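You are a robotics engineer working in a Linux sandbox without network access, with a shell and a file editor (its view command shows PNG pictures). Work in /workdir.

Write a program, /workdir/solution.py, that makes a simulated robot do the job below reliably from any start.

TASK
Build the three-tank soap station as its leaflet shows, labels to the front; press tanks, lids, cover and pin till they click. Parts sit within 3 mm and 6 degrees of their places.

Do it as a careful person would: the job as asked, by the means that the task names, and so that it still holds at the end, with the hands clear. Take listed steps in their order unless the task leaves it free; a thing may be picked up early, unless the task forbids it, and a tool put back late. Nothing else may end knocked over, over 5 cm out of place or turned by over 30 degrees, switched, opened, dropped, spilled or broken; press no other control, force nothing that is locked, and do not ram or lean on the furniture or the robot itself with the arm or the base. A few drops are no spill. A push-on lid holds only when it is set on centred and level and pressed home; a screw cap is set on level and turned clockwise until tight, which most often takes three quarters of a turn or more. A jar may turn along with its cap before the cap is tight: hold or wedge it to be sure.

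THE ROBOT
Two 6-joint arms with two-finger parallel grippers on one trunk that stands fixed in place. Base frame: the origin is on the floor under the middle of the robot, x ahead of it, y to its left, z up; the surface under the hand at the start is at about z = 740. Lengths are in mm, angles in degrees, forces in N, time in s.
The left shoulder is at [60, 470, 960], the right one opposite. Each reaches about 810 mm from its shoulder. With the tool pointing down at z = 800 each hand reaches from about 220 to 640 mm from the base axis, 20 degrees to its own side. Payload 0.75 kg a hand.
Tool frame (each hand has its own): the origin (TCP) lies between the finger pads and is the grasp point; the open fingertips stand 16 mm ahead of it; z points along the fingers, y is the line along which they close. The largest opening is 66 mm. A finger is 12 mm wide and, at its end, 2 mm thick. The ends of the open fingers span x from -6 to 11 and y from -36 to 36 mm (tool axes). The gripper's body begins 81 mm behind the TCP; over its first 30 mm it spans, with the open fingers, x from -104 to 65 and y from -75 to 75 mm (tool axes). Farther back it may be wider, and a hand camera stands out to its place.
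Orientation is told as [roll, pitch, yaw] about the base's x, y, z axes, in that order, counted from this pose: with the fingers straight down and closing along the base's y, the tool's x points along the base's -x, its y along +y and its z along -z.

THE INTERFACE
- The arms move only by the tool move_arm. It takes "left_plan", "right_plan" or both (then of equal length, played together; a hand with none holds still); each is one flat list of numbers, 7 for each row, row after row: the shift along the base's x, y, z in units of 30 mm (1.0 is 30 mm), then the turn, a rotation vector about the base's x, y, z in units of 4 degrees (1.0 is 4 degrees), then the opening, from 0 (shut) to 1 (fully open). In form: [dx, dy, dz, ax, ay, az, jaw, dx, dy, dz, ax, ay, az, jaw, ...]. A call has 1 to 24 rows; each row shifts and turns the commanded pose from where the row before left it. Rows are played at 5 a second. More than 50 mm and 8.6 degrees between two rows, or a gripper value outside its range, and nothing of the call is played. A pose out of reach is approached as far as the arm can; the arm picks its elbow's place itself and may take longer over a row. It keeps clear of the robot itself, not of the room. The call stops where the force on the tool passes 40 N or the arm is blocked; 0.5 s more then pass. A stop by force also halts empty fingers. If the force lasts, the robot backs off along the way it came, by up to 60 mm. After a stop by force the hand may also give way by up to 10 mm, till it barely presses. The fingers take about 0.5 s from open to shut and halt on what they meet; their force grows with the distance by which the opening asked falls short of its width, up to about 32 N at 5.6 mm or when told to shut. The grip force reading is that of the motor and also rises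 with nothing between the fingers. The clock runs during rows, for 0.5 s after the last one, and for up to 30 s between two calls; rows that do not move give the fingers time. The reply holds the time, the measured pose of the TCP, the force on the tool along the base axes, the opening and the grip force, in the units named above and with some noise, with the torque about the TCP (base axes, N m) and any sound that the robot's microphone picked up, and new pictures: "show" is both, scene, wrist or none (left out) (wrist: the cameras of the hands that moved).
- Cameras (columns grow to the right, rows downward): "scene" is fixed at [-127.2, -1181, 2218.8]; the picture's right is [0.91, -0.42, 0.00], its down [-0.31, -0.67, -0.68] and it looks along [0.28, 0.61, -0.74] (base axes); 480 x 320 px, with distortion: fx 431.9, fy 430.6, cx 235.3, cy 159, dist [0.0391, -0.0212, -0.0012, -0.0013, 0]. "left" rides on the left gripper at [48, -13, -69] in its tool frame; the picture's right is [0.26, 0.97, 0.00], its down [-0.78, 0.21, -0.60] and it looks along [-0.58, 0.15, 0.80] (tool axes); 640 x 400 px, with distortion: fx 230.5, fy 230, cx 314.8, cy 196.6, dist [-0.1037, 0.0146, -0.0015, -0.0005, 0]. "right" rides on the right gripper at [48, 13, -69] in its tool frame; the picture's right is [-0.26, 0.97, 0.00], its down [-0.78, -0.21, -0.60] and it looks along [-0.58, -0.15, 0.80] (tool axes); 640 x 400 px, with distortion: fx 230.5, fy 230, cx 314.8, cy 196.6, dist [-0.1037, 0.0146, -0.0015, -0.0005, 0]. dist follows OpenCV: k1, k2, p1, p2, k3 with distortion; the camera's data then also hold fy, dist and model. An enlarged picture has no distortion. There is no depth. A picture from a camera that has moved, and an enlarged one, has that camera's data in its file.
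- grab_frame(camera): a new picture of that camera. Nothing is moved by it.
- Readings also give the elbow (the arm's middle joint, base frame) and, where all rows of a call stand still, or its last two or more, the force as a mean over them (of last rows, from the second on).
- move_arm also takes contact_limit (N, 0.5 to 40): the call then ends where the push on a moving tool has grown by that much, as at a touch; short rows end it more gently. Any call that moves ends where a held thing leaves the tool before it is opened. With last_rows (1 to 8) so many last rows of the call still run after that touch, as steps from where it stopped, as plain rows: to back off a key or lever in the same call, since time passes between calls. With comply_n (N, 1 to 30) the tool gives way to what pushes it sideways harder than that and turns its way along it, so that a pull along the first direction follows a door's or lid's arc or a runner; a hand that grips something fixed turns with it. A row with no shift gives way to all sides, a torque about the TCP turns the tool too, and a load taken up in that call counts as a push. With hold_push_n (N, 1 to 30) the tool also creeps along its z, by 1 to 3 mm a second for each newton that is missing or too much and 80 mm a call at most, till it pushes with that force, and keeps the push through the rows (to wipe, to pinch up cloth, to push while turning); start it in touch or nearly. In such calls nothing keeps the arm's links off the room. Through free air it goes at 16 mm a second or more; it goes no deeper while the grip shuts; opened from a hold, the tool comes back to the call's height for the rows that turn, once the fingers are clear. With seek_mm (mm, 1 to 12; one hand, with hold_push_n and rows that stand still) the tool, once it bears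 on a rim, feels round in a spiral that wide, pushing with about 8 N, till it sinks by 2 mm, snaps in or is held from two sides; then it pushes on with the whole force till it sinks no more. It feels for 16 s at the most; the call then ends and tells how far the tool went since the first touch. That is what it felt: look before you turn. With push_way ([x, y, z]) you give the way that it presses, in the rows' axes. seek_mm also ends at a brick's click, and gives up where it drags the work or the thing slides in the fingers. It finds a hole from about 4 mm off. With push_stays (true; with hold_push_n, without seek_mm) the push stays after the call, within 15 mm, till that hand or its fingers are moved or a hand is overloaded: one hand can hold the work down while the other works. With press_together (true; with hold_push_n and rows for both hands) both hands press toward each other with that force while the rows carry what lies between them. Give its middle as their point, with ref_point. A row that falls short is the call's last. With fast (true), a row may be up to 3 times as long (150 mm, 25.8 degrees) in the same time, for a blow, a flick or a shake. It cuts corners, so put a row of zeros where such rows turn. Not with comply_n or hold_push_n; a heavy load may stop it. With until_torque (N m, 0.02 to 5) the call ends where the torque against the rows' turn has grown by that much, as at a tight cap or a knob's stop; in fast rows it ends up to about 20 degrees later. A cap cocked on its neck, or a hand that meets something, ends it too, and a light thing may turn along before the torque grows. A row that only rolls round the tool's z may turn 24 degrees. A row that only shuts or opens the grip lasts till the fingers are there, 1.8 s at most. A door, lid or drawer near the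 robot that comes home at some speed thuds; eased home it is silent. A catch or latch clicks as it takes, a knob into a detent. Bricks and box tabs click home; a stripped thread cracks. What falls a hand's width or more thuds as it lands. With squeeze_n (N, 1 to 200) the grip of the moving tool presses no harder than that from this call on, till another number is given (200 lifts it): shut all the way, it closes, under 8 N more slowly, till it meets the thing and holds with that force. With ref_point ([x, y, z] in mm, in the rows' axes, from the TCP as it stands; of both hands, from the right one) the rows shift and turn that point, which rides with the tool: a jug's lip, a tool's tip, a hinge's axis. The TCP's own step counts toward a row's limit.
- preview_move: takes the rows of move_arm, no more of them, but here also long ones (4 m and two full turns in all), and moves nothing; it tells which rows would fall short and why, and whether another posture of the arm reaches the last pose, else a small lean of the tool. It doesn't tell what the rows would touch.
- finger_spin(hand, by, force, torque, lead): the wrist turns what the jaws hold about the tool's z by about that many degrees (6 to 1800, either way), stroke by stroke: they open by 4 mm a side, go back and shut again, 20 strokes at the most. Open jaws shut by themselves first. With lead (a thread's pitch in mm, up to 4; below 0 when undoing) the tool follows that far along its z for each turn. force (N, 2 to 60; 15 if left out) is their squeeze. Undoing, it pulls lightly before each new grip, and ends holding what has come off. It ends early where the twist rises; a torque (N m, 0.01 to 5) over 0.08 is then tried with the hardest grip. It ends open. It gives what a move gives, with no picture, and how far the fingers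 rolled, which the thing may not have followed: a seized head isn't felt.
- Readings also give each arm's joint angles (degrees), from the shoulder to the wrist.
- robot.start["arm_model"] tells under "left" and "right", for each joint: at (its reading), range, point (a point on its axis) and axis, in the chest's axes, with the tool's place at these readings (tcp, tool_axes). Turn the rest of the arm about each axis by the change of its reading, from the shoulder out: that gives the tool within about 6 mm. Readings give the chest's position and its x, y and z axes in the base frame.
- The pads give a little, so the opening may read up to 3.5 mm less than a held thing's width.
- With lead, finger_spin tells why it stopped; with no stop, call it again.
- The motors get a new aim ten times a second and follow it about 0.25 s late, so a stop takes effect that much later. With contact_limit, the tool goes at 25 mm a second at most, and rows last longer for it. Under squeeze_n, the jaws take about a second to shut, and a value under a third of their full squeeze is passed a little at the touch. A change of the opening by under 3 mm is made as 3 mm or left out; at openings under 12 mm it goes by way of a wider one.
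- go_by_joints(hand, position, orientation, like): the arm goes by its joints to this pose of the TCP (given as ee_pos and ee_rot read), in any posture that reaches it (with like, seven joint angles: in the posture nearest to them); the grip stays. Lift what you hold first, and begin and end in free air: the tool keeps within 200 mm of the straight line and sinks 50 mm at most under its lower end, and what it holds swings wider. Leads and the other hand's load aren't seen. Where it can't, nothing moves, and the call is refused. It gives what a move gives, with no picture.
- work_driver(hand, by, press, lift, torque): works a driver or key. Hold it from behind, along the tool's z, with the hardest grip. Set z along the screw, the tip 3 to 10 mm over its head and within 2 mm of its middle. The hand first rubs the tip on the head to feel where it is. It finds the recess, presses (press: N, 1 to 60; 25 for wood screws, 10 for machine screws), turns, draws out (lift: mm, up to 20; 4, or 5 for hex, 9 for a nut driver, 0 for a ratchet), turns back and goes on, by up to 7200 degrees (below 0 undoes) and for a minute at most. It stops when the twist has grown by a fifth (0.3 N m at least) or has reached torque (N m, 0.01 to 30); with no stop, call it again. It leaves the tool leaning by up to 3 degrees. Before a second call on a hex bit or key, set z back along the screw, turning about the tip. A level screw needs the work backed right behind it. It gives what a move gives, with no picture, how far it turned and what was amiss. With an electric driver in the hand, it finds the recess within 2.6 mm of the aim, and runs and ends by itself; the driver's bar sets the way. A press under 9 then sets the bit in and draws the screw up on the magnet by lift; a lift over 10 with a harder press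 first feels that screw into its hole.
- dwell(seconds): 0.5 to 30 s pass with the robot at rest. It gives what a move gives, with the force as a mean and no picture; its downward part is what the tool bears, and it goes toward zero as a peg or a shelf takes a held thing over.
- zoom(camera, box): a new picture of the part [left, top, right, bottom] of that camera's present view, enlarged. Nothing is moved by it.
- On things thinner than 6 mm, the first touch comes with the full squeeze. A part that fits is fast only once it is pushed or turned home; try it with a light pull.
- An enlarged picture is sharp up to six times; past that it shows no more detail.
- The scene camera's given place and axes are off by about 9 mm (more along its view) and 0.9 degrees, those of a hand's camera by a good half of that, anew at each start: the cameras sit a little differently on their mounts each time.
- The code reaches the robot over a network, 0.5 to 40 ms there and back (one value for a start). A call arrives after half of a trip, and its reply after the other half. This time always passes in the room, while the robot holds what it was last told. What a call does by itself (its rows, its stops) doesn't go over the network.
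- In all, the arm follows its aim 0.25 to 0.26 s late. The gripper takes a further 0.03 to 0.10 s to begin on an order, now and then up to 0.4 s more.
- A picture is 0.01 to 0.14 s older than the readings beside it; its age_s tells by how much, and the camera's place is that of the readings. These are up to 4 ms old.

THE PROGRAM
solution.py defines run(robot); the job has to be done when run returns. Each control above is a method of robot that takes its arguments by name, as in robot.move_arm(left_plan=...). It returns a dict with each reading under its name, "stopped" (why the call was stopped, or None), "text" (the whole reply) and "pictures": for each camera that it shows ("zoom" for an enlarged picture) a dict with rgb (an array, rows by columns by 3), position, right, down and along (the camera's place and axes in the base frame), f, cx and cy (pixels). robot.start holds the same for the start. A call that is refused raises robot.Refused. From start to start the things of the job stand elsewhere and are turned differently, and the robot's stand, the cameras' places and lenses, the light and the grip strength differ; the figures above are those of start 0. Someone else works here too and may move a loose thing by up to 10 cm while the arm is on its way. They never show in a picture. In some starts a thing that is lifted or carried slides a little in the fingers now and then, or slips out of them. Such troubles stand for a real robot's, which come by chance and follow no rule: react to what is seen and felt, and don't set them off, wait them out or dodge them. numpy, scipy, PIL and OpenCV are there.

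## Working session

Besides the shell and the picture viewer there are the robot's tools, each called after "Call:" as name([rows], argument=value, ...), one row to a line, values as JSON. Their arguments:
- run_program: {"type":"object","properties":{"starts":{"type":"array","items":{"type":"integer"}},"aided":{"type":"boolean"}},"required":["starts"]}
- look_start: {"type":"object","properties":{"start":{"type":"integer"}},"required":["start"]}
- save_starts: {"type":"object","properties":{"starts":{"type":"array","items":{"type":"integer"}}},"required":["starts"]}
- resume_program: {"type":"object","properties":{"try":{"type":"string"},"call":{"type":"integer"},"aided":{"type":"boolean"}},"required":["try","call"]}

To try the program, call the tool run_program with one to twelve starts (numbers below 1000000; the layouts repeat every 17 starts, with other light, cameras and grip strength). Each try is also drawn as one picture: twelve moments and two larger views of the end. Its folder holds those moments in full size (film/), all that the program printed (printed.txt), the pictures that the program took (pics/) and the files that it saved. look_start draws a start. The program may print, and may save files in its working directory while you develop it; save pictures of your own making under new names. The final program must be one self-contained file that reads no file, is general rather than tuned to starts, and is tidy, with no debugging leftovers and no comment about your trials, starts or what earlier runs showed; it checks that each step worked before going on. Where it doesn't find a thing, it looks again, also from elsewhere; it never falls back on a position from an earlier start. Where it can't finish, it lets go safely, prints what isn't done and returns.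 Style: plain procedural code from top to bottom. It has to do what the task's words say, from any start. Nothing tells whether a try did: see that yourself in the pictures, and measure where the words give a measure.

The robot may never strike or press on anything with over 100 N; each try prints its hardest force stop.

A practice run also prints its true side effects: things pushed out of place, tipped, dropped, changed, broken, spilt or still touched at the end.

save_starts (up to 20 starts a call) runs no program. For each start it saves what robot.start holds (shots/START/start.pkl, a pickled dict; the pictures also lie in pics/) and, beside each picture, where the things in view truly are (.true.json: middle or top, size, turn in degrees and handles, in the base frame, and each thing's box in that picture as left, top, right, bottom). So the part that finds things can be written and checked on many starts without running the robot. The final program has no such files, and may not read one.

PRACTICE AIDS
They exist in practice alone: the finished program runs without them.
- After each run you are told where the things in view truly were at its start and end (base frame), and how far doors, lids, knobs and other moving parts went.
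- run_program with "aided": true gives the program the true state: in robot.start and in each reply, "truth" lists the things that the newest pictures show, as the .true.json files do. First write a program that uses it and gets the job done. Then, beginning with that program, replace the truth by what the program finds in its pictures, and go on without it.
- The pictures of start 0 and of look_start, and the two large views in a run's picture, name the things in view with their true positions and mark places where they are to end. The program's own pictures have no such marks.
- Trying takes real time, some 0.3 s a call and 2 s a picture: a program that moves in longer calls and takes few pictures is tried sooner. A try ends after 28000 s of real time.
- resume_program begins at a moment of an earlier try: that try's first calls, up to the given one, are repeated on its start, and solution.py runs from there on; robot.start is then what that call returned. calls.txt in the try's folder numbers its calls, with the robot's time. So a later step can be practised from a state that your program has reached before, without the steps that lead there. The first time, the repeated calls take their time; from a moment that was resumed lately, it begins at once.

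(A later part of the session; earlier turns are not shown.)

```bash
cd /workdir; for s in 54 31; do echo "== $s"; awk '/CHECKPOINT drip pan/{f=1} f' runs/052_start$s/log.txt | grep -v "  lag" | cut -c1-190 | head -75; done; grep -c SWUNG runs/052_*/log.txt
```

```text
== 54
50 CHECKPOINT drip pan
51    drive 23 [ 0.7  0.8 -0.9] [-3.7  1.8 -0.1] [ 376  175 -246 -342 -219 -790] [   1   21   -9   48   24 -104] [22 98 49 21 18 30]
52    drive 4 [ 2.4 -0.6  0.9] [-4.2  2.4  0.9] [ 36  15 -22 -37 -23 -65] [  24   16  -51 -165  -31  161] [22 97 47 34 19  9]
54    drive 21 [-1.8 -0.   1.1] [-3.7  4.5  0.3] [-202  156 -310  -89  499 1256] [ -9 -38  31 -29  -2  15] [19 98 43 19 18 25]
55    drive 4 [ 0.8 -0.8  2. ] [-4.4  4.3  1.4] [  1  84 -35   3   0  -2] [ -3  -8 -23   6  11   8] [18 98 44 17 18 22]
56 inspect drip pan 2 0.47 173 323 66 1
56 plan drip pan [('left', np.float64(29.0), 160, 0)]
59    drive 38 [-1.7  0.1 -0.7] [-2.  -0.3  0.2] [  205   -61    81  -380  -256 -1615] [-15  -7  24  30  14 -27] [18 98 43 17 18 22]
60    drive 6 [-0.8  1.7 -0.5] [-2.8  0.6  1.7] [  25   12    0  -47  -31 -184] [ 18   0   1 -32  35  42] [20 98 43 18 20 18]
61 stand left 0.0 0 [0. 0. 0. 0. 0. 0.] [0.7 0.6 0.9 0.1 0.1 0.1]
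61 board left 0.86 46 [-0.1 -0.1 -0.4 -0.   0.   0. ] [0.7 0.5 0.9 0.1 0.1 0.1]
62 take drip pan 0.48 616 [ 1.6 -1.7 -2.3  0.6 -0.8  0.7]
62   truth drip pan [-1.4 -2.6 -2.5] tilt 1.0 0 yaw 0.3 off 0
63    drive 4 [-1.  -0.6 -2.4] [-5.1  2.4  2. ] [ -5  39 -19  31 -25 -39] [-17  22  11  40 -15  -8] [19 98 43 17 22 21]
64    drive 1 [ 0.2  1.  -1.9] [-1.  -0.1 -2.1] [ 2 -2 -1 -4  1  1] [ 11  23  -2   8 -13  -9] [12 97 43  9 22 20]
65    drive 1 [ 0.4  1.3 -1.5] [ 6.3 -2.3 -3. ] [-1 -2  0 -1  1  1] [  8  19   0  36 -12  -7] [ 10 107  43  11  27  24]
66    drive 1 [-0.7  0.8 -1.7] [ 0.6 -0.1 -3.7] [-1 -2  0 -4  1  1] [  0  16   4  20   9 -10] [ 11 111  43  15  29  25]
67    drive 1 [-0.6 -0.3 -1.4] [ 0.9 -1.6 -1.9] [ 0 -2  0 -2 -1  1] [ -1  15  -1 -21  -2  -5] [ 11 113  43  17  28  26]
68    drive 3 [-0.2 -1.3  1.3] [-5.5  2.1  1.9] [  3  24 -15   5 -10  -1] [-19 -15   2  26   7 -31] [ 11 114  43  16  28  27]
69    drive 1 [ 1.7 -1.2  1.2] [ 1.3 -0.8  1.1] [ 2  2  0 -3 -1  3] [ -3   0 -15   6 -32 -16] [ 14 117  43  10  29  27]
70    drive 1 [ 1.2 -0.8  1. ] [ 7.3 -3.1  2.5] [ 0  0  1 -1  3  2] [  2  -7   4  -2 -46 -16] [ 14 117  43  11  27  27]
71    drive 1 [ 0.8 -0.5  0.9] [0.9 0.6 5.2] [0 1 0 0 5 2] [  8  -9   3 -37 -30  22] [ 14 117  42  11  34  28]
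71 at grip [ 0.8 -0.5  0.9 -0.4 -0.2  0.1]
72 width 29.0 29.0
73 push 1.0 [ 2.  -0.4  2.6 -0.1 -0.8 -0.1] [ 1.3 -0.4 -4.4] 29.0
74    drive 6 [-2.9  0.  -3.3] [-0.2 -0.5 -4. ] [  2 -40  -2 -11  32  19] [-18  32  -9   5  76   5] [ 14 118  42  11  37  27]
75 load drip pan 0.4 494 [-0.2  0.1 -1.3  0.1  0.1 -0.2] 0.41 [-0.8 -0.7 -0.5  0.1 -0.  -0.3] 
75   truth drip pan [-1.1 -2.4 -1.5] tilt 1.0 1 yaw 0.4 off 0
77    drive 45 [ 0.2 -0.4  0. ] [-4.6  7.9  0.4] [-370  120 -243   58  208 -356] [  8  13 -33 -35  20  -8] [ 15 123  40  11  33  27]
78    drive 3 [-1.1  0.9 -2.5] [ 3.1 -6.  -1.2] [-1 -1  3  3 -2  1] [ -3  15  16  -6   4 -29] [ 15 122  38  11  33  27]
80 stand left 0.44 740 [ 0.7  0.2 -0.7  0.2 -0.2  0. ] [0.8 0.7 1.  0.1 0.1 0.1]
80 load drip pan 0.34 1016 [ 0.5  0.1 -1.2  0.4  1.  -0.1] 0.38 [ 0.3  0.3 -1.8  0.3  0.3 -0.1] 
80 SWUNG 0.5 988 [28.3 -0.3 17.3  0.1 37.9 -0.3]
80   truth drip pan [-16.4  -2.5 -22.3] tilt 38.1 1 yaw 0.2 off 0
83    drive 52 [ 0.   4.7 -3.3] [-2.3  6.5  0.9] [-123  -53  159  570  -38 -461] [ 15 -21  86 -23   4 -50] [ 15 122  38  11  33  27]
84    drive 5 [ 0.4  3.1 -4.2] [-1.9  2.7  1. ] [ 20  66  -6 -25   6 -32] [ 18  28  12 -42   3  47] [ 15 123  38  10  33  23]
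86 stand left 0.24 864 [ 0.3 -0.2  1.1 -0.1 -0.1  0.1] [0.6 0.6 0.5 0.1 0.1 0.1]
89    drive 53 [-2.7 -2.3 -2.6] [-3.1 -0.1 -3.2] [ 817 -762  258 -739  296 1165] [-71 -44  78  48  -1 -33] [ 14 122  38   9  33  25]
90    drive 18 [-0.6  0.4  1.3] [-4.6 -3.6 -2.6] [ 554  392 -297  -37 -193   27] [ 11 -15   2  -6  -5 -11] [20 91 48 29 25 35]
91    drive 4 [-0.5 -1.7  0.3] [-4.7 -5.2 -2. ] [ 47  35 -26  -3 -16   3] [  0 -23  25 -24  15   6] [18 94 48 29 24 35]
92 board right 0.66 448 [ 0.2  0.9  1.   0.2  0.  -0.1] [0.9 0.8 0.9 0.1 0.1 0.1]
92 find stand 0.52 0.52 1494 [ 1.   0.8 -0.6  0.  -0.1 -0. ]
92 stand right 0.52 1493 [-0.2 -0.2 -0.3 -0.  -0.  -0. ] [2.1 2.1 0.6 0.1 0.1 0.7]
93    drive 19 [-1.8 -1.   1.2] [4.5 0.7 3.1] [-599 -416  324   46  212  -32] [ -7 -35   6 -28  13 -43] [18 94 49 29 25 35]
95    drive 34 [4.3 1.4 1.5] [-2.5  4.4  1. ] [ -811   674  -226   740  -296 -1168] [ 48   5 -49 -36   7  19] [  7 123  42  11  33  23]
96    drive 4 [ 4.   1.7 -2.7] [-2.6  5.4  1.7] [ -5  84 -29   4  -1  -2] [ 48  54 -74 -62   9  51] [  7 123  39  11  33  23]
98 stand left 0.23 881 [-0.6 -1.2  1.1 -0.1 -0.1  0.1] [0.8 0.9 0.6 0.1 0.1 0.2]
98 load drip pan 0.58 1010 [ 3.2  0.   1.7 -0.3  1.6  0.3] 0.53 [-8.4  0.4 -2.2 -1.7  1.6 -0.6] 
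98   truth drip pan [ -3.5  -2.  -21.8] tilt 2.0 27 yaw 0.5 off 0
99    drive 3 [ 4.2  4.2 -1.4] [ 4.  -6.4 -4.8] [ -9  -7  13  24   7 -26] [ 53  17  -8 -27  20  52] [  7 122  36  11  33  23]
100    drive 2 [0.3 0.1 1.4] [ 2.  -4.2 -3.7] [-5 -2  1  3 -2 -5] [  7 -23   4 -23 -11  18] [  9 128  40  15  30  25]
101    drive 6 [-3.2 -1.6  3.9] [-6.   6.6  4.9] [ 41  34 -54   9 -26  33] [-43 -53  50  39  25 -17] [  9 124  40  16  26  26]
103 stand left 0.24 986 [ 0.4 -0.4  0.9 -0.1 -0.1  0. ] [0.5 0.5 0.5 0.1 0.1 0.2]
103 load drip pan 0.62 1220 [ 3.2  0.1  1.3 -0.3  1.5  0.4] 0.58 [ 7.4 -0.5 -5.8  1.2  1.4  1.4] 
103   truth drip pan [ -2.7  -1.9 -22.9] tilt 0.6 31 yaw -0.5 off 0
104    drive 6 [-2.8 -3.1  1.6] [-6.4  7.   4.2] [ 22  40 -40   5 -17   2] [-44   5 -32  -9  37  45] [ 26 134  48  15  30  33]
105    drive 2 [ 0.3 -1.4  0.8] [ 0.2 -7.4 -3.9] [ 4  0  3  1 -4 -5] [  7 -13 -10 -27 -46  29] [ 32 134  45  15  33  26]
106    drive 1 [-0.6  1.1 -0.9] [ 0.3 -1.5  1.4] [-1  1  1  3  5 -3] [  2 -16  59  43 -24 -63] [ 32 131  48  16  31  32]
107    drive 1 [-0.9  1.  -1.3] [-5.4  7.4  3.9] [ 0  2 -6 -4  2  6] [  2 -13  41  -9 -24 -13] [ 32 133  41  15  36  25]
108    drive 1 [-0.3  0.9 -1. ] [-4.9  7.1  3. ] [ 0  1 -4  1  2  1] [-5 12 14 32 22 -6] [ 32 134  48  11  39  27]
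109    drive 4 [-3.  -2.8 -1.1] [-8.3  6.   2.5] [ 16  13 -29  -6 -11  21] [-41  33 -53 -47  33  19] [ 32 134  49   9  38  28]
110    drive 2 [-1.4 -1.6 -1. ] [-0.3 -9.  -4.1] [ 4 -3  5  5 -3 -2] [ -9  -1   1 -24 -40 -15] [ 36 133  46   9  43  27]
111    drive 1 [ 0.3  0.7 -0.3] [ 0.3 -7.1 -2.6] [1 0 0 2 4 1] [  5  -6  33  53 -11  -7] [ 37 132  46  13  40  24]
112 push 0.5 [ 4.2  0.7 -0.2  0.  -0.2 -0.3] [-12.3   6.4   4.9] 29.2
113 push 0.5 [ 4.8  1.7 -0.5  0.3 -0.2 -0.3] [-13.7   7.6   5.1] 29.2
116    drive 2 [ 2.4  3.6 -1.4] [ 2.7 -7.7 -5.8] [ -8 -14  19   3   5 -10] [ 36   4  11 -22   6  -9] [ 37 132  46   9  41  25]
117    drive 6 [ 2.1  2.  -0.9] [ 4.6 -6.2 -4.7] [-27 -38  47  -1  15 -17] [ 18  33 -47 -31  51   3] [ 44 133  45  10  41  24]
118    drive 11 [3.5 3.1 2.9] [ 2.3 -5.  -3.2] [ 111 -252  265 -136 -332   75] [ 48 -37  23  78 -15 -61] [ 45 134  47   9  38  24]
119    drive 3 [2.6 0.5 1.2] [ 2.3 -4.9 -3.7] [ 13 -24  35 -30 -52  18] [ 25   5 -26  -3  -3  32] [ 41 133  46  13  37  29]
122 stand left 0.22 2148 [-0.   0.  -0.4  0.  -0.  -0. ] [2.1 2.1 0.6 0.1 0.1 0.4]
123    drive 11 [-3.6 -1.1  1. ] [ 0.4  0.4 -2.6] [ -32 -100 -211 -367  411  869] [-28 -34  24 -38   5  27] [ 40 133  47  13  37  28]
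124    drive 4 [-2.8 -2.  -0.1] [ 0.9 -0.1 -3.1] [ -1 -10 -30 -45  54 113] [-31 -22  40 -10 -46   1] [ 40 132  49  11  37  27]
125 board left 0.56 285 [-1.4  0.7 -1.   0.1  0.1 -0. ] [0.8 0.9 0.7 0.1 0.1 0.1]
125 find stand 0.32 0.33 1400 [ 0.7 -0.6  0.5 -0.2 -0.2 -0.2]
125 stand left 0.33 1311 [-0.3  0.4  0.3 -0.  -0.   0. ] [2.9 2.9 0.5 0.1 0.1 0.8]
== 31
52 CHECKPOINT drip pan
53    drive 14 [-0.3  0.1 -0.4] [-2.7  1.5  1.3] [ 251  205 -166    3  -79 -641] [-10   5   1 -30  13  -3] [13 78 51 22 25 18]
54    drive 4 [1.3 0.1 0.6] [-3.8  2.1  2.3] [ 38  29 -24   3 -13 -93] [ 12   5 -14  23   6 -29] [15 78 52 22 25 18]
57    drive 45 [0.3 0.3 3. ] [-7.3  0.4  0.9] [  433   264  -579 -1677   565  -868] [ -3 -37  -8  22   3   2] [14 78 50 22 26 15]
58    drive 4 [ 0.6 -0.2 -0.9] [-7.5 -1.   2.4] [  0  84 -31  -2   0   0] [  0  33 -37  -9  17  34] [14 76 50 25 25 15]
59 inspect drip pan 2 0.54 247 395 93 1
59 plan drip pan [('left', np.float64(29.0), 150, 0)]
63    drive 54 [-2.2  2.8 -5.8] [ 5.  -4.6 -1.3] [-400 -291  423  982 -571 2013] [ 4 46 33 14 19  9] [14 77 49 25 25 15]
64    drive 4 [-1.1  0.5  2.2] [-3.2  3.1  2.6] [  0  75 -35  -1  -2  -1] [  1 -50  41  -8 -13 -16] [15 88 43 23 28 13]
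65 stand left 0.55 58 [ 0.8 -0.6 -1.6  0.1  0.   0.1] [0.6 0.5 0.8 0.1 0.1 0.1]
65 board left 0.67 94 [ 0.8  0.4 -0.1 -0.  -0.1  0.1] [0.6 0.5 0.9 0.1 0.1 0.1]
66 take drip pan 0.54 846 [-0.4  1.  -0.8  0.3  0.1  0.1]
66   truth drip pan [-2.9  3.1 -0.8] tilt 0.3 0 yaw 0.6 off 0
67    drive 4 [ 0.5 -0.6  0.5] [-3.3  2.5  2.5] [ 10  43 -24  29 -12 -20] [  8  -6  10  29 -45 -39] [ 15 109  59  23  28  13]
68    drive 4 [ 0.9 -2.1  0.6] [-3.4  2.4  2.4] [  6  28 -19  12  -5  -7] [-19  14 -40 -14  21  18] [ 12 110  61  20  25   9]
69    drive 1 [-0.5  1.4 -0.9] [ 4.2 -2.6 -2.8] [ 2 -1  4  1 -2 -2] [  7   1  22  47  -3 -37] [ 15 109  58  21  26  12]
70    drive 1 [ 0.2 -0.2  0.1] [-2.3  3.  -0.4] [-1  0 -2 -5  0  4] [  12   -1  -13 -110   -9   98] [ 14 109  51  20  26   9]
70 at grip [ 0.1 -0.3  0.1 -0.3  0.3  0.1]
71 width 29.1 29.0
72 push 1.0 [ 0.3 -0.7  0.7 -0.2  0.1 -0.3] [ 3.3 -3.  -4.9] 29.1
73    drive 6 [-2.8  1.7 -4.4] [ 0.1  0.2 -3.7] [  0 -46   2 -65  31  78] [-10  35  14 -39  47  10] [ 18 109  50   9  26   9]
74 load drip pan 0.48 786 [ 0.4 -0.5  0.4  0.2  0.7 -0.2] 0.44 [ 0.4  0.2  1.1  0.4  1.4 -0.2] 
74   truth drip pan [-2.   2.1 -1.5] tilt 0.8 1 yaw 0.2 off 0
76    drive 28 [ 0.5 -0.8  2.2] [-2.8  6.7  0.7] [-363  136 -414  -83  347 -166] [  4  -4 -37 -17  20  -1] [ 18 113  50   9   9   9]
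77    drive 4 [-0.6  1.8 -0.9] [-3.1  8.4  0.5] [  0  85 -30   2  -2   0] [  0 -20  55   6  -7 -31] [ 18 113  48   9   9   9]
79 stand left 0.8 24 [-1.1 -0.6 -0.5 -0.   0.1 -0.1] [0.7 0.6 0.7 0.1 0.1 0.1]
81    drive 39 [-0.9 -0.4  3.2] [3.8 0.  2. ] [ 834 -778  458 -341  257 -974] [ 12 -57  -6 -23 -14  15] [ 18 114  50   9   9   9]
82    drive 15 [-1.9 -1.4  1.5] [-3.6 -3.9 -1.3] [ 547  259 -135  -66 -194  -38] [ 21 -49  34 -43  13  29] [14 73 45 19 16 27]
83    drive 4 [2. 1. 1.] [-3.5 -4.1 -2.6] [ 57  33 -18  -3 -22  -7] [ -2  37 -63 -20  22  24] [ 9 80 47  9 19 27]
84 board right 0.64 394 [ 0.  -0.9 -1.  -0.1  0.1 -0.1] [0.8 0.7 0.7 0.1 0.1 0.1]
84 find stand 0.5 0.5 1487 [ 0.3 -0.4 -0.4  0.   0.  -0.1]
84 stand right 0.5 1487 [-0.1 -0.1 -0.2 -0.   0.  -0. ] [2.1 2.1 0.6 0.1 0.1 0.7]
85    drive 16 [ 1.8  0.7 -0.8] [ 4.9 -1.2  2. ] [-602 -287  156   73  211   37] [ 17  29  -7   6 -18  44] [ 9 81 45  9 21 27]
87    drive 37 [-0.7  0.3 -2.6] [-2.5  5.8 -1. ] [-836  700 -427  343 -257  977] [-16  40 -23  27  41   3] [ 17 112  50   9  10  10]
88    drive 4 [-0.3 -0.1  1. ] [-2.4  7.   0.7] [  2  81 -32  -3  -4   0] [-16   0  -8  43  29 -31] [ 17 109  47   9  10  10]
90 stand left 0.77 24 [-1.  -0.3 -0.7  0.   0.1 -0. ] [0.9 0.9 0.8 0.1 0.1 0.2]
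90 load drip pan 0.47 1560 [-1.7 -0.2  4.1  0.5 -2.6 -0.3] 0.47 [-1.7 -0.1  4.2  0.6 -2.6 -0.3] 
90   truth drip pan [-0.  -0.2 -2.4] tilt 2.9 4 yaw 0.4 off 0
90 TROUBLE the drip pan has slid too far to be fitted
94    drive 76 [-1.  -0.5 -3. ] [-7.2 -1.1  0.2] [  713  -248   367  -729   -75 -1693] [ -8  23  24  -7 -28  31] [ 17 109  47   9  10  10]
95    drive 4 [ 2.1 -0.4  0.7] [-6.2  1.3  0.7] [  1  82 -36   1   3  -3] [ -9   4 -25  -1 -25  12] [ 17 108  48   9  10  10]
96 stand left 0.0 0 [0. 0. 0. 0. 0. 0.] [1.1 0.8 0.9 0.1 0.1 0.2]
96 board left 0.72 150 [-0.6  0.3 -0.4  0.  -0.1 -0.1] [1.  0.6 0.9 0.1 0.1 0.1]
96 load drip pan 0.4 675 [ 1.7 -0.4  3.3  0.6  0.  -0.2] 0.32 [ 6.5 -0.2 -0.4 -2.2  8.7 -2.9] 
96   truth drip pan [-3.7  4.4  3.6] tilt 2.7 4 yaw 0.4 off 0
97    drive 5 [ 1.7 -0.8  3.3] [-4.1  1.2  3.8] [ -6  38  -2  15 -33   2] [ -7 -34  -9  -9   0  18] [ 17 108  47   9  10  10]
98    drive 1 [ 1.1 -0.8  1.5] [ 2.5 -1.4  2.9] [ 1  3  1  1  0 -2] [-12 -22  10 -12 -33  20] [ 17 108  47  10  10  10]
99    drive 1 [1.2 0.1 0.6] [-5.7 -0.2  3.1] [ 1  2 -1  1  3 -2] [  0   3 -20   5   0   9] [ 21 109  43  10  10  11]
100 push 1.0 [-0.5 -0.1 -1.1  0.   0.2 -0.1] [-0.2  0.6  4.4] 29.1
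100 put [ 0.7  0.1 -0.3 -0.  -0.2  0.1]
103    drive 2 [-1.5  2.  -4.1] [ 5.8  0.1 -3.4] [  6 -12   2   7  12  -2] [ 19  35  26  -1 -32  -3] [ 21 109  40  10  10  11]
104    drive 6 [-0.   1.3  0.2] [ 2.1 -0.9 -2.9] [ 15 -36   3  17  33  -9] [20  1 -3 -4 17 15] [ 20 124  35  10  16  11]
104 CHECKPOINT drip pan
106    drive 28 [ 0.7 -1.5  2.9] [ 5.2 -1.6 -1.1] [-290 -255  305  854 -285  393] [-14 -27 -28 -65  25  76] [ 18 124  35  10  14  11]
107    drive 4 [ 0.5 -0.3  0.4] [ 5.4 -2.6 -1.8] [-24 -13  27  81 -27  27] [  8  -1 -12 -48 -12  41] [ 17 123  36  13  17   9]
111    drive 26 [-2.9  1.9 -7.1] [-8.1 -1.2  1.2] [ 400  372 -531 -968  610 -204] [  -3   66   -5   99    5 -107] [ 17 122  36  14  16   9]
112    drive 4 [-0.5  0.4  1.5] [-7.2 -2.1  1.4] [ 23  15 -30 -66  35  -1] [  0 -47  44  18 -28 -42] [ 18 115  36  38  16   9]
113 inspect drip pan 2 0.49 223 342 94 0
113 plan drip pan [('left', np.float64(29.0), 140, 0)]
116    drive 27 [-1.2 -0.4 -0. ] [ 6.2  0.7 -1.9] [ -80 -182  283  -16 -315 1690] [-12 -15  13  40   0 -47] [ 18 117  38  39  17   9]
117    drive 4 [-0.2  0.9 -2.5] [-5.2 -0.1  2.8] [  1  81 -33  -4   0   5] [ -2  37 -34  65   8 -22] [ 18 116  37  39  17  16]
118 stand left 0.0 0 [0. 0. 0. 0. 0. 0.] [0.9 0.7 0.8 0.1 0.1 0.2]
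118 board left 0.58 250 [ 0.2  0.7 -0.3 -0.   0.1  0. ] [0.9 0.5 0.9 0.1 0.1 0.1]
119 take drip pan 0.6 686 [ 0.5 -2.9 -0.5 -0.1 -0.3  0.3]
119   truth drip pan [-2.4 -0.5 -0.5] tilt 0.3 0 yaw 1.1 off 0
120    drive 3 [-1.4 -1.4 -0.2] [0.4 0.5 1.5] [-19  19   3 -30 -28  14] [-27   1 -20  80  33 -50] [ 18 103  25  39  17  16]
121    drive 1 [ 1.2 -0.2  0.5] [ 1.9  0.3 -1. ] [ 3  0  2 -8 -3  5] [ -2   1 -12 -13  -8 -10] [ 15 103  30  44  19  19]
122    drive 4 [-0.2 -0.2  1.1] [-5.1  1.5  1.9] [-13  18  -6 -11 -13   6] [ -4 -32  43 -33 -39  24] [ 15 103  32  43  19  19]
123    drive 1 [ 0.2 -0.   0.1] [-5.8 -0.6  2. ] [ 0  3 -4  3  4 -2] [ -3  -7   8  -4 -16  35] [ 14 105  41  42  18  18]
123 at grip [ 0.2 -0.   0.1  0.1 -0.3 -0.2]
124 width 29.1 29.0
125 push 1.0 [ 0.5 -0.2  2.6 -0.1 -0.2  0. ] [ 5.9 -0.2 -3.9] 29.1
126    drive 6 [-0.4  1.1 -2.5] [ 3.8 -0.7 -4.1] [  0 -46   4  22  25 -42] [ -2  27 -20  66  -3 -32] [ 15 105  42  44  24  32]
127 load drip pan 0.61 565 [ 0.5 -0.1 -0.7  0.4 -0.1 -0.2] 0.62 [ 0.6  0.1 -0.8  0.6 -0.1 -0.1] 
127   truth drip pan [-1.5 -0.3  0. ] tilt 0.4 1 yaw 0.8 off 0
runs/052_start31/log.txt:0
runs/052_start35/log.txt:0
runs/052_start38/log.txt:0
runs/052_start45/log.txt:0
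runs/052_start54/log.txt:1
```

```bash
cd /workdir; grep -h -B3 "in seat" runs/052_*/log.txt | grep "load\|in seat" | cut -c1-150
```

```text
238 load lotion pump 0.48 253 [-1.3 -0.1 -1.5  0.1 -1.6  0.1] 0.36 [-16.2   2.9  -9.2  -2.2 -23.5   1. ] 
238 in seat lotion pump [ 0.5 -0.8  0.8  0.2 -0.2 -0.2]
318 load gel pump 0.59 210 [ 0.1  0.1 -0.2 -0.  -0.3  0. ] 0.59 [-0.   0.2 -0.5 -0.1 -0.7  0. ] 
318 in seat gel pump [ 0.1 -0.8  0.8 -0.5  0.4 -0.3]
374 load soap pump 0.6 217 [-0.9 -0.2 -1.2  0.  -1.   0. ] 0.59 [-1.4 -0.4 -2.  -0.1 -2.3  0.3] 
374 in seat soap pump [ 0.9 -0.5  0.7  0.2 -0.7  0. ]
452 load green push plate 0.58 168 [-1.  -0.3  1.6  0.1 -0.3 -0.1] 0.58 [-2.8 -0.2  1.6  0.2 -3.1 -0. ] 
452 in seat green push plate [ 0.7 -0.4  0.8 -0.3 -0.1  0.5]
505 load orange push plate 0.56 321 [ 0.3 -0.  -0.1  0.2  0.5 -0.3] 0.56 [ 0.4 -0.  -0.2  0.3  0.6 -0.5] 
505 in seat orange push plate [ 0.  -0.5 -0.7  0.1  0.1  0.2]
588 load blue push plate 0.55 322 [-0.6  0.1 -1.  -0.1 -0.4 -0.2] 0.55 [-0.5  0.2 -1.1 -0.4 -0.4 -0.3] 
588 in seat blue push plate [-0.  -0.3  0.9  0.1  0.1  0.1]
196 load soap pump 0.54 236 [-0.3 -0.  -0.2  0.   0.2  0.1] 0.54 [-0.1 -0.3 -0.2  0.2  0.4  0.3] 
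196 in seat soap pump [ 0.8 -0.8  0.1 -0.1 -0.7 -0. ]
247 load lotion pump 0.39 260 [-0.6  0.  -1.3  0.  -1.   0. ] 0.39 [-0.9 -0.4 -2.1  0.3 -1.9  0.3] 
247 in seat lotion pump [-0.5  0.1  2.6  0.4  1.1  0.3]
298 load gel pump 0.42 296 [-0.7 -0.2  0.3  0.1  0.1 -0.1] 0.42 [-0.6 -0.5  0.5  0.3  0.3 -0.3] 
298 in seat gel pump [ 0.3  0.3  0.4  0.4  0.  -0. ]
349 load green push plate 0.41 274 [ 0.   0.1 -0.5 -0.1 -0.2  0.2] 0.46 [ 1.1  0.5 -0.3 -0.7  1.6  0.1] 
349 in seat green push plate [-0.7 -0.3 -0.   0.1  0.1  0.2]
399 load orange push plate 0.59 322 [-0.6 -0.1 -0.8  0.2  0.2 -0.1] 0.59 [-0.5 -0.1 -0.8  0.5  0.3 -0. ] 
399 in seat orange push plate [-0.2 -0.6 -0.3  0.1  0.2 -0. ]
476 load blue push plate 0.55 168 [ 0.7 -0.3 -1.5  0.1  0.2 -0.2] 0.55 [ 0.3 -0.  -2.  -0.3 -0.7 -0.4] 
476 in seat blue push plate [-0.  -0.6 -0.1 -0.1 -0.1  0.1]
167 load soap pump 0.45 274 [-0.6  0.   1.2 -0.1 -1.2  0.1] 0.49 [-1.8  0.2  2.6  0.  -2.9  0.5] 
167 in seat soap pump [-1.3 -0.8  0.  -0.6  0.6  0.1]
221 load lotion pump 0.46 197 [ 1.  -0.  -0.4 -0.   0.1 -0. ] 0.27 [-0.4 -0.6 10.  -0.5  2.9 -0.1] 
221 in seat lotion pump [ 0.4 -0.1  0.2  0.2 -0.1 -0.1]
279 load gel pump 0.48 246 [ 0.4 -0.1  0.1  0.   0.2  0. ] 0.49 [ 0.6 -0.3  0.   0.1  0.4  0.2] 
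279 in seat gel pump [ 0.4  0.3  0.9  0.3 -0.1  0.1]
404 load blue push plate 0.57 322 [-0.   0.1 -0.7 -0.  -0.2 -0.3] 0.57 [ 0.   0.2 -0.8 -0.4 -0.2 -0.5] 
404 in seat blue push plate [ 0.2 -0.7  0.1 -0.1 -0.1  0.2]
493 load orange push plate 0.55 322 [ 0.4 -0.2 -0.5 -0.   0.2  0.2] 0.49 [ 0.9 -0.1 -1.4 -0.4 -1.6  0. ] 
493 in seat orange push plate [ 0.4  0.1 -0.2  0.2  0.   0.3]
605 load green push plate 0.43 322 [ 0.  -0.2 -1.   0.1 -0.1  0.1] 0.43 [ 0.1 -0.2 -1.2  0.  -0.4  0. ] 
605 in seat green push plate [ 0.2  0.6 -0.1  0.4 -0.4  0.1]
202 load soap pump 0.4 285 [-0.5  0.4 -0.1 -0.2  0.1  0.1] 0.4 [-0.2  0.8 -0.1 -0.7  0.5  0.3] 
202 in seat soap pump [ 0.6 -0.2  0.3  0.3 -0.3 -0. ]
259 load lotion pump 0.52 237 [-0.5  0.  -0.1  0.1  0.9  0.1] 0.26 [-3.1 -0.6 -3.4  0.4 -6.3  1.5] 
259 in seat lotion pump [-0.3 -0.5  0.6 -0.2  0.2 -0.3]
341 load gel pump 0.68 210 [-0.9  0.2 -0.7 -0.  -0.2 -0.1] 0.68 [-1.   0.4 -0.8 -0.3 -0.5 -0.3] 
341 in seat gel pump [ 0.7  0.4  0.7 -0.  -0.3 -0.3]
443 load orange push plate 0.66 320 [-1.2 -0.1 -0.6  0.1 -0.3 -0. ] 0.66 [-1.2 -0.1 -0.6  0.2 -0.4  0. ] 
443 in seat orange push plate [ 0.7  0.8 -0.1  0.1 -0.1 -0. ]
527 load blue push plate 0.61 311 [-0.6  0.1  2.2 -0.1  0.3 -0. ] 0.6 [-0.8  0.   2.5 -0.1  0.1 -0. ] 
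527 in seat blue push plate [ 0.3  0.5  0.5 -0.5  0.  -0. ]
572 load green push plate 0.52 168 [-0.6  0.2 -0.2 -0.1 -0.   0.2] 0.52 [-1.   0.3 -0.3 -0.1 -0.7  0.2] 
572 in seat green push plate [ 0.6  0.7 -0.3  0.2 -0.5 -0. ]
```

```bash
cd /workdir && ls -la && ls src dev && wc -l src/* && cat dev/build.py
```

```text
total 196
drwxr-xr-x  15 agent agent   4096 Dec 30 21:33 .
drwxr-xr-x  22 root  root    4096 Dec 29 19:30 ..
drwxr-xr-x   2 agent agent   4096 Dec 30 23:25 dev
drwxr-xr-x   2 agent agent   4096 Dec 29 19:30 pics
drwxr-xr-x 129 agent agent   4096 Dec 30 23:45 runs
drwxr-xr-x  80 agent agent   4096 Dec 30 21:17 shots
-rw-r--r--   1 agent agent 132317 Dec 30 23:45 solution.py
drwxr-xr-x   2 agent agent   4096 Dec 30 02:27 src
drwxr-xr-x   2 agent agent   4096 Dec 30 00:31 src_bak_021
drwxr-xr-x   2 agent agent   4096 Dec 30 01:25 src_bak_024
drwxr-xr-x   2 agent agent   4096 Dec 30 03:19 src_bak_026
drwxr-xr-x   2 agent agent   4096 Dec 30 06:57 src_bak_029
drwxr-xr-x   2 agent agent   4096 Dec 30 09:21 src_bak_034
drwxr-xr-x   2 agent agent   4096 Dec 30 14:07 src_bak_039
drwxr-xr-x   2 agent agent   4096 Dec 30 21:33 src_bak_044
drwxr-xr-x   3 agent agent   4096 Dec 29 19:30 start0
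dev:
V1.pkl
ba_stand.py
body.py
build.py
cal1.py
cal2.py
cal3.py
dbg.py
e1.py
ed.py
endpics.py
f.sh
finger.pkl
fit_board.py
fit_cover.py
fit_finger.py
fit_finger0.py
fit_finger2.py
fit_parts.py
fit_parts2.py
fit_pin.py
fit_stand.py
fr.py
lg.sh
lib.py
lint.py
m.png
m1.png
mont.py
mos.png
mos.py
ortho.py
plat.py
presses.py
s_T.pkl
s_corr.pkl
scenes.png
solution_035.py
solution_final_a.py
solution_final_b.py
solution_final_c.py
sum.sh
t1.py
t_77.py
t_after77.py
t_collect.py
t_find.py
t_fing.py
t_fing2.py
t_graze.py
t_load.py
t_mc.py
t_motion.py
t_pin.py
t_plan.py
t_plan2.py
t_plates.py
t_seat.py
t_slid.py
t_slid2.py
t_stop.py
t_strip.py
t_survey.py
t_swing.py
t_swing2.py
t_swing3.py
t_swung77.py
t_top.py
t_why.py
t_work.py
t_x.py
takes.py
tidy1.py
truths.py
v1.py
v2.py
v3.py
v4.py
v5.py
v6.py
v7.py
xlib.py

src:
10_geom.py
20_shapes.py
25_arm.py
30_vision.py
40_motion.py
45_calib.py
50_route.py
55_kinds.py
60_find.py
70_plan.py
80_work.py
90_main.py
   216 src/10_geom.py
   104 src/20_shapes.py
    65 src/25_arm.py
   298 src/30_vision.py
   186 src/40_motion.py
   123 src/45_calib.py
   162 src/50_route.py
    98 src/55_kinds.py
   432 src/60_find.py
   311 src/70_plan.py
   545 src/80_work.py
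    97 src/90_main.py
  2637 total
import glob,sys,re
src=''.join(open(f).read() for f in sorted(glob.glob('/workdir/src/*.py')))
if len(sys.argv)>1: src+='\n\nimport pickle\nRESUME=None;LAST=99\nnp.set_printoptions(precision=1,suppress=True,linewidth=170)\n'+'\n'.join(f if '=' in f else open(f).read() for f in sys.argv[1:])
else: src=''.join(l for l in src.splitlines(True) if not re.match(r'\s*(note\(|note_truth\(|checkpoint\(|if "heard" in reply|if fit is not firm and)',l))
open('/workdir/solution.py','w').write(src); compile(src,'s','exec'); print(len(src.splitlines()),'lines')
```

```bash
cd /workdir && diff -r src_bak_044 src | head -400
```

```text
diff -r src_bak_044/60_find.py src/60_find.py
396c396,397
<     """Targets, sides and distances to look from: steeply from round the part, then flatly at its far sides."""
---
>     """Targets, sides and distances to look from: steeply from round the part, then flatly at its far sides,
>     then from above, and from farther off in case there is no room near it."""
406c407,408
<     return steep + (flat if part.kind is TANK else []) + [(place, EZ, near)]
---
>     far = [(place, side, 1.5 * near) for _, side, _ in steep[:2]]
>     return steep + (flat if part.kind is TANK else []) + [(place, EZ, near)] + far
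diff -r src_bak_044/80_work.py src/80_work.py
8a9,10
> SWUNG_DOUBT = (5, 0.8, 5, 1.5, 5, 1.5)
> SWINGS = pose(PAD) @ pose(R=turn(EY, np.r_[-60:-10:10, 20:70:10])) @ pose(-PAD)
20a23,29
> def about_pads(tool, T, doubt):
>     """The covariance of a held part's pose that shifts between the pads and turns about them by that much."""
>     spread = np.kron(np.eye(2), tool[:3, :3])
>     spread[:3, 3:] = np.cross(tool[:3, :3].T, T[:3, 3] - apply(tool, PAD)).T * DEG
>     return spread @ covariance(*doubt) @ spread.T
> 
> 
22c31
<     """Measures how the part sits in the hand: about as it was gripped, unless it has plainly slid.
---
>     """Measures how the part sits in the hand: about as it was gripped, unless it has plainly slid or swung round.
28,29c37
<     spread = np.kron(np.eye(2), tool[:3, :3])
<     spread[:3, 3:] = np.cross(tool[:3, :3].T, T[:3, 3] - apply(tool, PAD)).T * DEG
---
>     firm_cov = about_pads(tool, T, FIRM_DOUBT)
31,34c39,51
<     doubts = [spread @ covariance(*doubt) @ spread.T for doubt in (FIRM_DOUBT, SLID_DOUBT)]
<     firm, slid = (locate(part.shape, T, doubt, views, part.tint, others, 3) for doubt in doubts)
<     change = step_between(T, slid.T)
<     has_slid = slid.worth > max(firm.worth, 0) + 0.06 * slid.count + 2
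---
> 
>     def fit_near(guess, doubt):
>         return locate(part.shape, guess, about_pads(tool, guess, doubt), views, part.tint, others, 3)
> 
>     def outweighs(fit, rival, margin):
>         return fit.worth > max(rival.worth, 0) + margin * fit.count + 2
> 
>     def length(fit):
>         by_light = fit_pose(part.shape, fit.matched, views, np.linalg.inv(firm_cov), None, others, (4,))
>         return matched_length(part.shape, by_light.matched, views, others)
> 
>     firm, slid = fit_near(T, FIRM_DOUBT), fit_near(T, SLID_DOUBT)
>     change, has_slid = step_between(T, slid.T), outweighs(slid, firm, 0.06)
36c53
<         has_slid |= change @ np.linalg.solve(doubts[0] + slid.cov, change) > 14
---
>         has_slid |= change @ np.linalg.solve(firm_cov + slid.cov, change) > 14
38,41c55
<         by_light = [fit_pose(part.shape, fit.matched, views, np.linalg.inv(doubts[0]), None, others, (4,))
<                     for fit in (firm, slid)]
<         firm_length, slid_length = (matched_length(part.shape, fit.matched, views, others) for fit in by_light)
<         has_slid = slid_length > firm_length
---
>         has_slid = length(slid) > length(firm)
43a58,61
>     if has_slid or fit.worth < 0.2 * fit.count or fit.count < 30:
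>         swung = [fit_near(guess, SWUNG_DOUBT) for guess in tool @ SWINGS @ arm.gripped]
>         fit = max([fit] + [other for other in swung if outweighs(other, fit, 0.1)], key=length)
>         if fit is not firm and fit is not slid: note("SWUNG", round(fit.score, 2), fit.count, step_between(arm.gripped, inv(tool) @ fit.T))
48c66
<     if has_slid:
---
>     if fit is not firm:
181c199
<     if not sight_load(cell, arm, views) and not stand_known:
---
>     if not sight_load(cell, arm, views):
207,209c225,238
< def feel_in(cell, arm, tool, depth):
<     """Lowers the part till it is nearly down in its hole, trying round the aim where it sits on the rim or jams."""
<     back, across = cell.marks["stand"].T[:3, :2].T
---
> def aim_from_near(cell, arm, seat, near):
>     """Takes the tool to a pose near the seat and aims from there. The part must still sit in the hand as it did."""
>     before = arm.in_hand
>     move_tool(cell, arm, near)
>     tool, cell.heard = aim_at_seat(cell, arm, seat, True), ""
>     if not same_pose(arm.held.kind, before, arm.in_hand, 5, 6):
>         raise Trouble(f"the {arm.held.name} has been knocked")
>     return tool
> 
> 
> def feel_in(cell, arm, seat, tool):
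>     """Lowers the part till it is nearly down in its hole. Where it sits on the rim or jams, it is lifted,
>     looked at again and tried a little to one side."""
>     depth, (back, across) = arm.held.kind.depth, cell.marks["stand"].T[:3, :2].T
210a240
>         tool = aim_from_near(cell, arm, seat, shifted(tool, (depth + 8) * EZ))
219a250
>         doubt_mark(cell, "stand", 0.5, 0.2)
241a273,302
> def slide_pan_in(cell, arm, tool):
>     """Slides the pan in under the deck, up to its stop."""
>     back = cell.marks["stand"].T[:3, 0]
>     for shift in (-28 * back + 3 * EZ, -12 * back + 1.5 * EZ):
>         move_tool(cell, arm, shifted(tool, shift), 5.0)
>         settle(cell, arm, shifted(tool, shift), 0.8)
>     for past in (0.5, 3.5):
>         push(cell, arm, shifted(tool, past * back - 0.3 * EZ), back, 0.5)
>     relax(cell, arm)
>     doubt_mark(cell, "stand", 2.0, 0.4)
> 
> 
> def lower_in(cell, arm, seat, tool):
>     """Works a part down into its seat. Unless it is heard to click, it must be seen there before it is let go."""
>     part, tool = arm.held, feel_in(cell, arm, seat, tool)
>     if part.kind.press is None:
>         slide(cell, arm, tool, -EZ)
>     push(cell, arm, tool, -EZ, 2.0)
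>     if part.kind.press is None:
>         relax(cell, arm)
>     elif press_home(cell, arm, tool, False) and not snapped(cell):
>         press_home(cell, arm, tool, False)
>     doubt_mark(cell, "stand", 1.0, 0.4)
>     if not snapped(cell):
>         seated = aim_at_seat(cell, arm, seat, True) @ arm.in_hand
>         note("in seat", part.name, step_between(seated, held_pose(arm)))
>         if not same_pose(part.kind, seated, held_pose(arm), 8, 10):
>             raise Trouble(f"the {part.name} has not gone in")
> 
> 
249,252c310,316
<     travel(cell, arm, joints_for(arm, shifted(tool, way[0])))
<     tool, before = aim_at_seat(cell, arm, seat, stand_known), arm.in_hand
<     if not suits(cell, arm, tool, way):
<         raise Trouble(f"the {part.name} has slid too far to be fitted")
---
>     for _ in range(2):
>         travel(cell, arm, joints_for(arm, shifted(tool, way[0])))
>         tool = aim_at_seat(cell, arm, seat, stand_known)
>         if not suits(cell, arm, tool, way):
>             raise Trouble(f"the {part.name} has slid too far to be fitted")
>         if gap(tool_pose(arm), tool)[1] < 15:
>             break
255,258d318
<     move_tool(cell, arm, shifted(tool, way[1]))
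<     tool, cell.heard = aim_at_seat(cell, arm, seat, True), ""
<     if not same_pose(kind, before, arm.in_hand, 5, 6):
<         raise Trouble(f"the {part.name} has been knocked")
260,265c320
<         back = cell.marks["stand"].T[:3, 0]
<         for shift in (-28 * back + 3 * EZ, -12 * back + 1.5 * EZ):
<             move_tool(cell, arm, shifted(tool, shift), 5.0)
<             settle(cell, arm, shifted(tool, shift), 0.8)
<         for past in (0.5, 3.5):
<             push(cell, arm, shifted(tool, past * back - 0.3 * EZ), back, 0.5)
---
>         slide_pan_in(cell, arm, aim_from_near(cell, arm, seat, shifted(tool, way[1])))
267,274c322
<         tool = feel_in(cell, arm, tool, kind.depth)
<         if kind.press is None:
<             slide(cell, arm, tool, -EZ)
<         push(cell, arm, tool, -EZ, 2.0)
<     if kind.press is None:
<         relax(cell, arm)
<     elif press_home(cell, arm, tool, False) and not snapped(cell):
<         press_home(cell, arm, tool, False)
---
>         lower_in(cell, arm, seat, tool)
276d323
<     doubt_mark(cell, "stand", 2.0 if kind is PAN else 1.0, 0.4)
```

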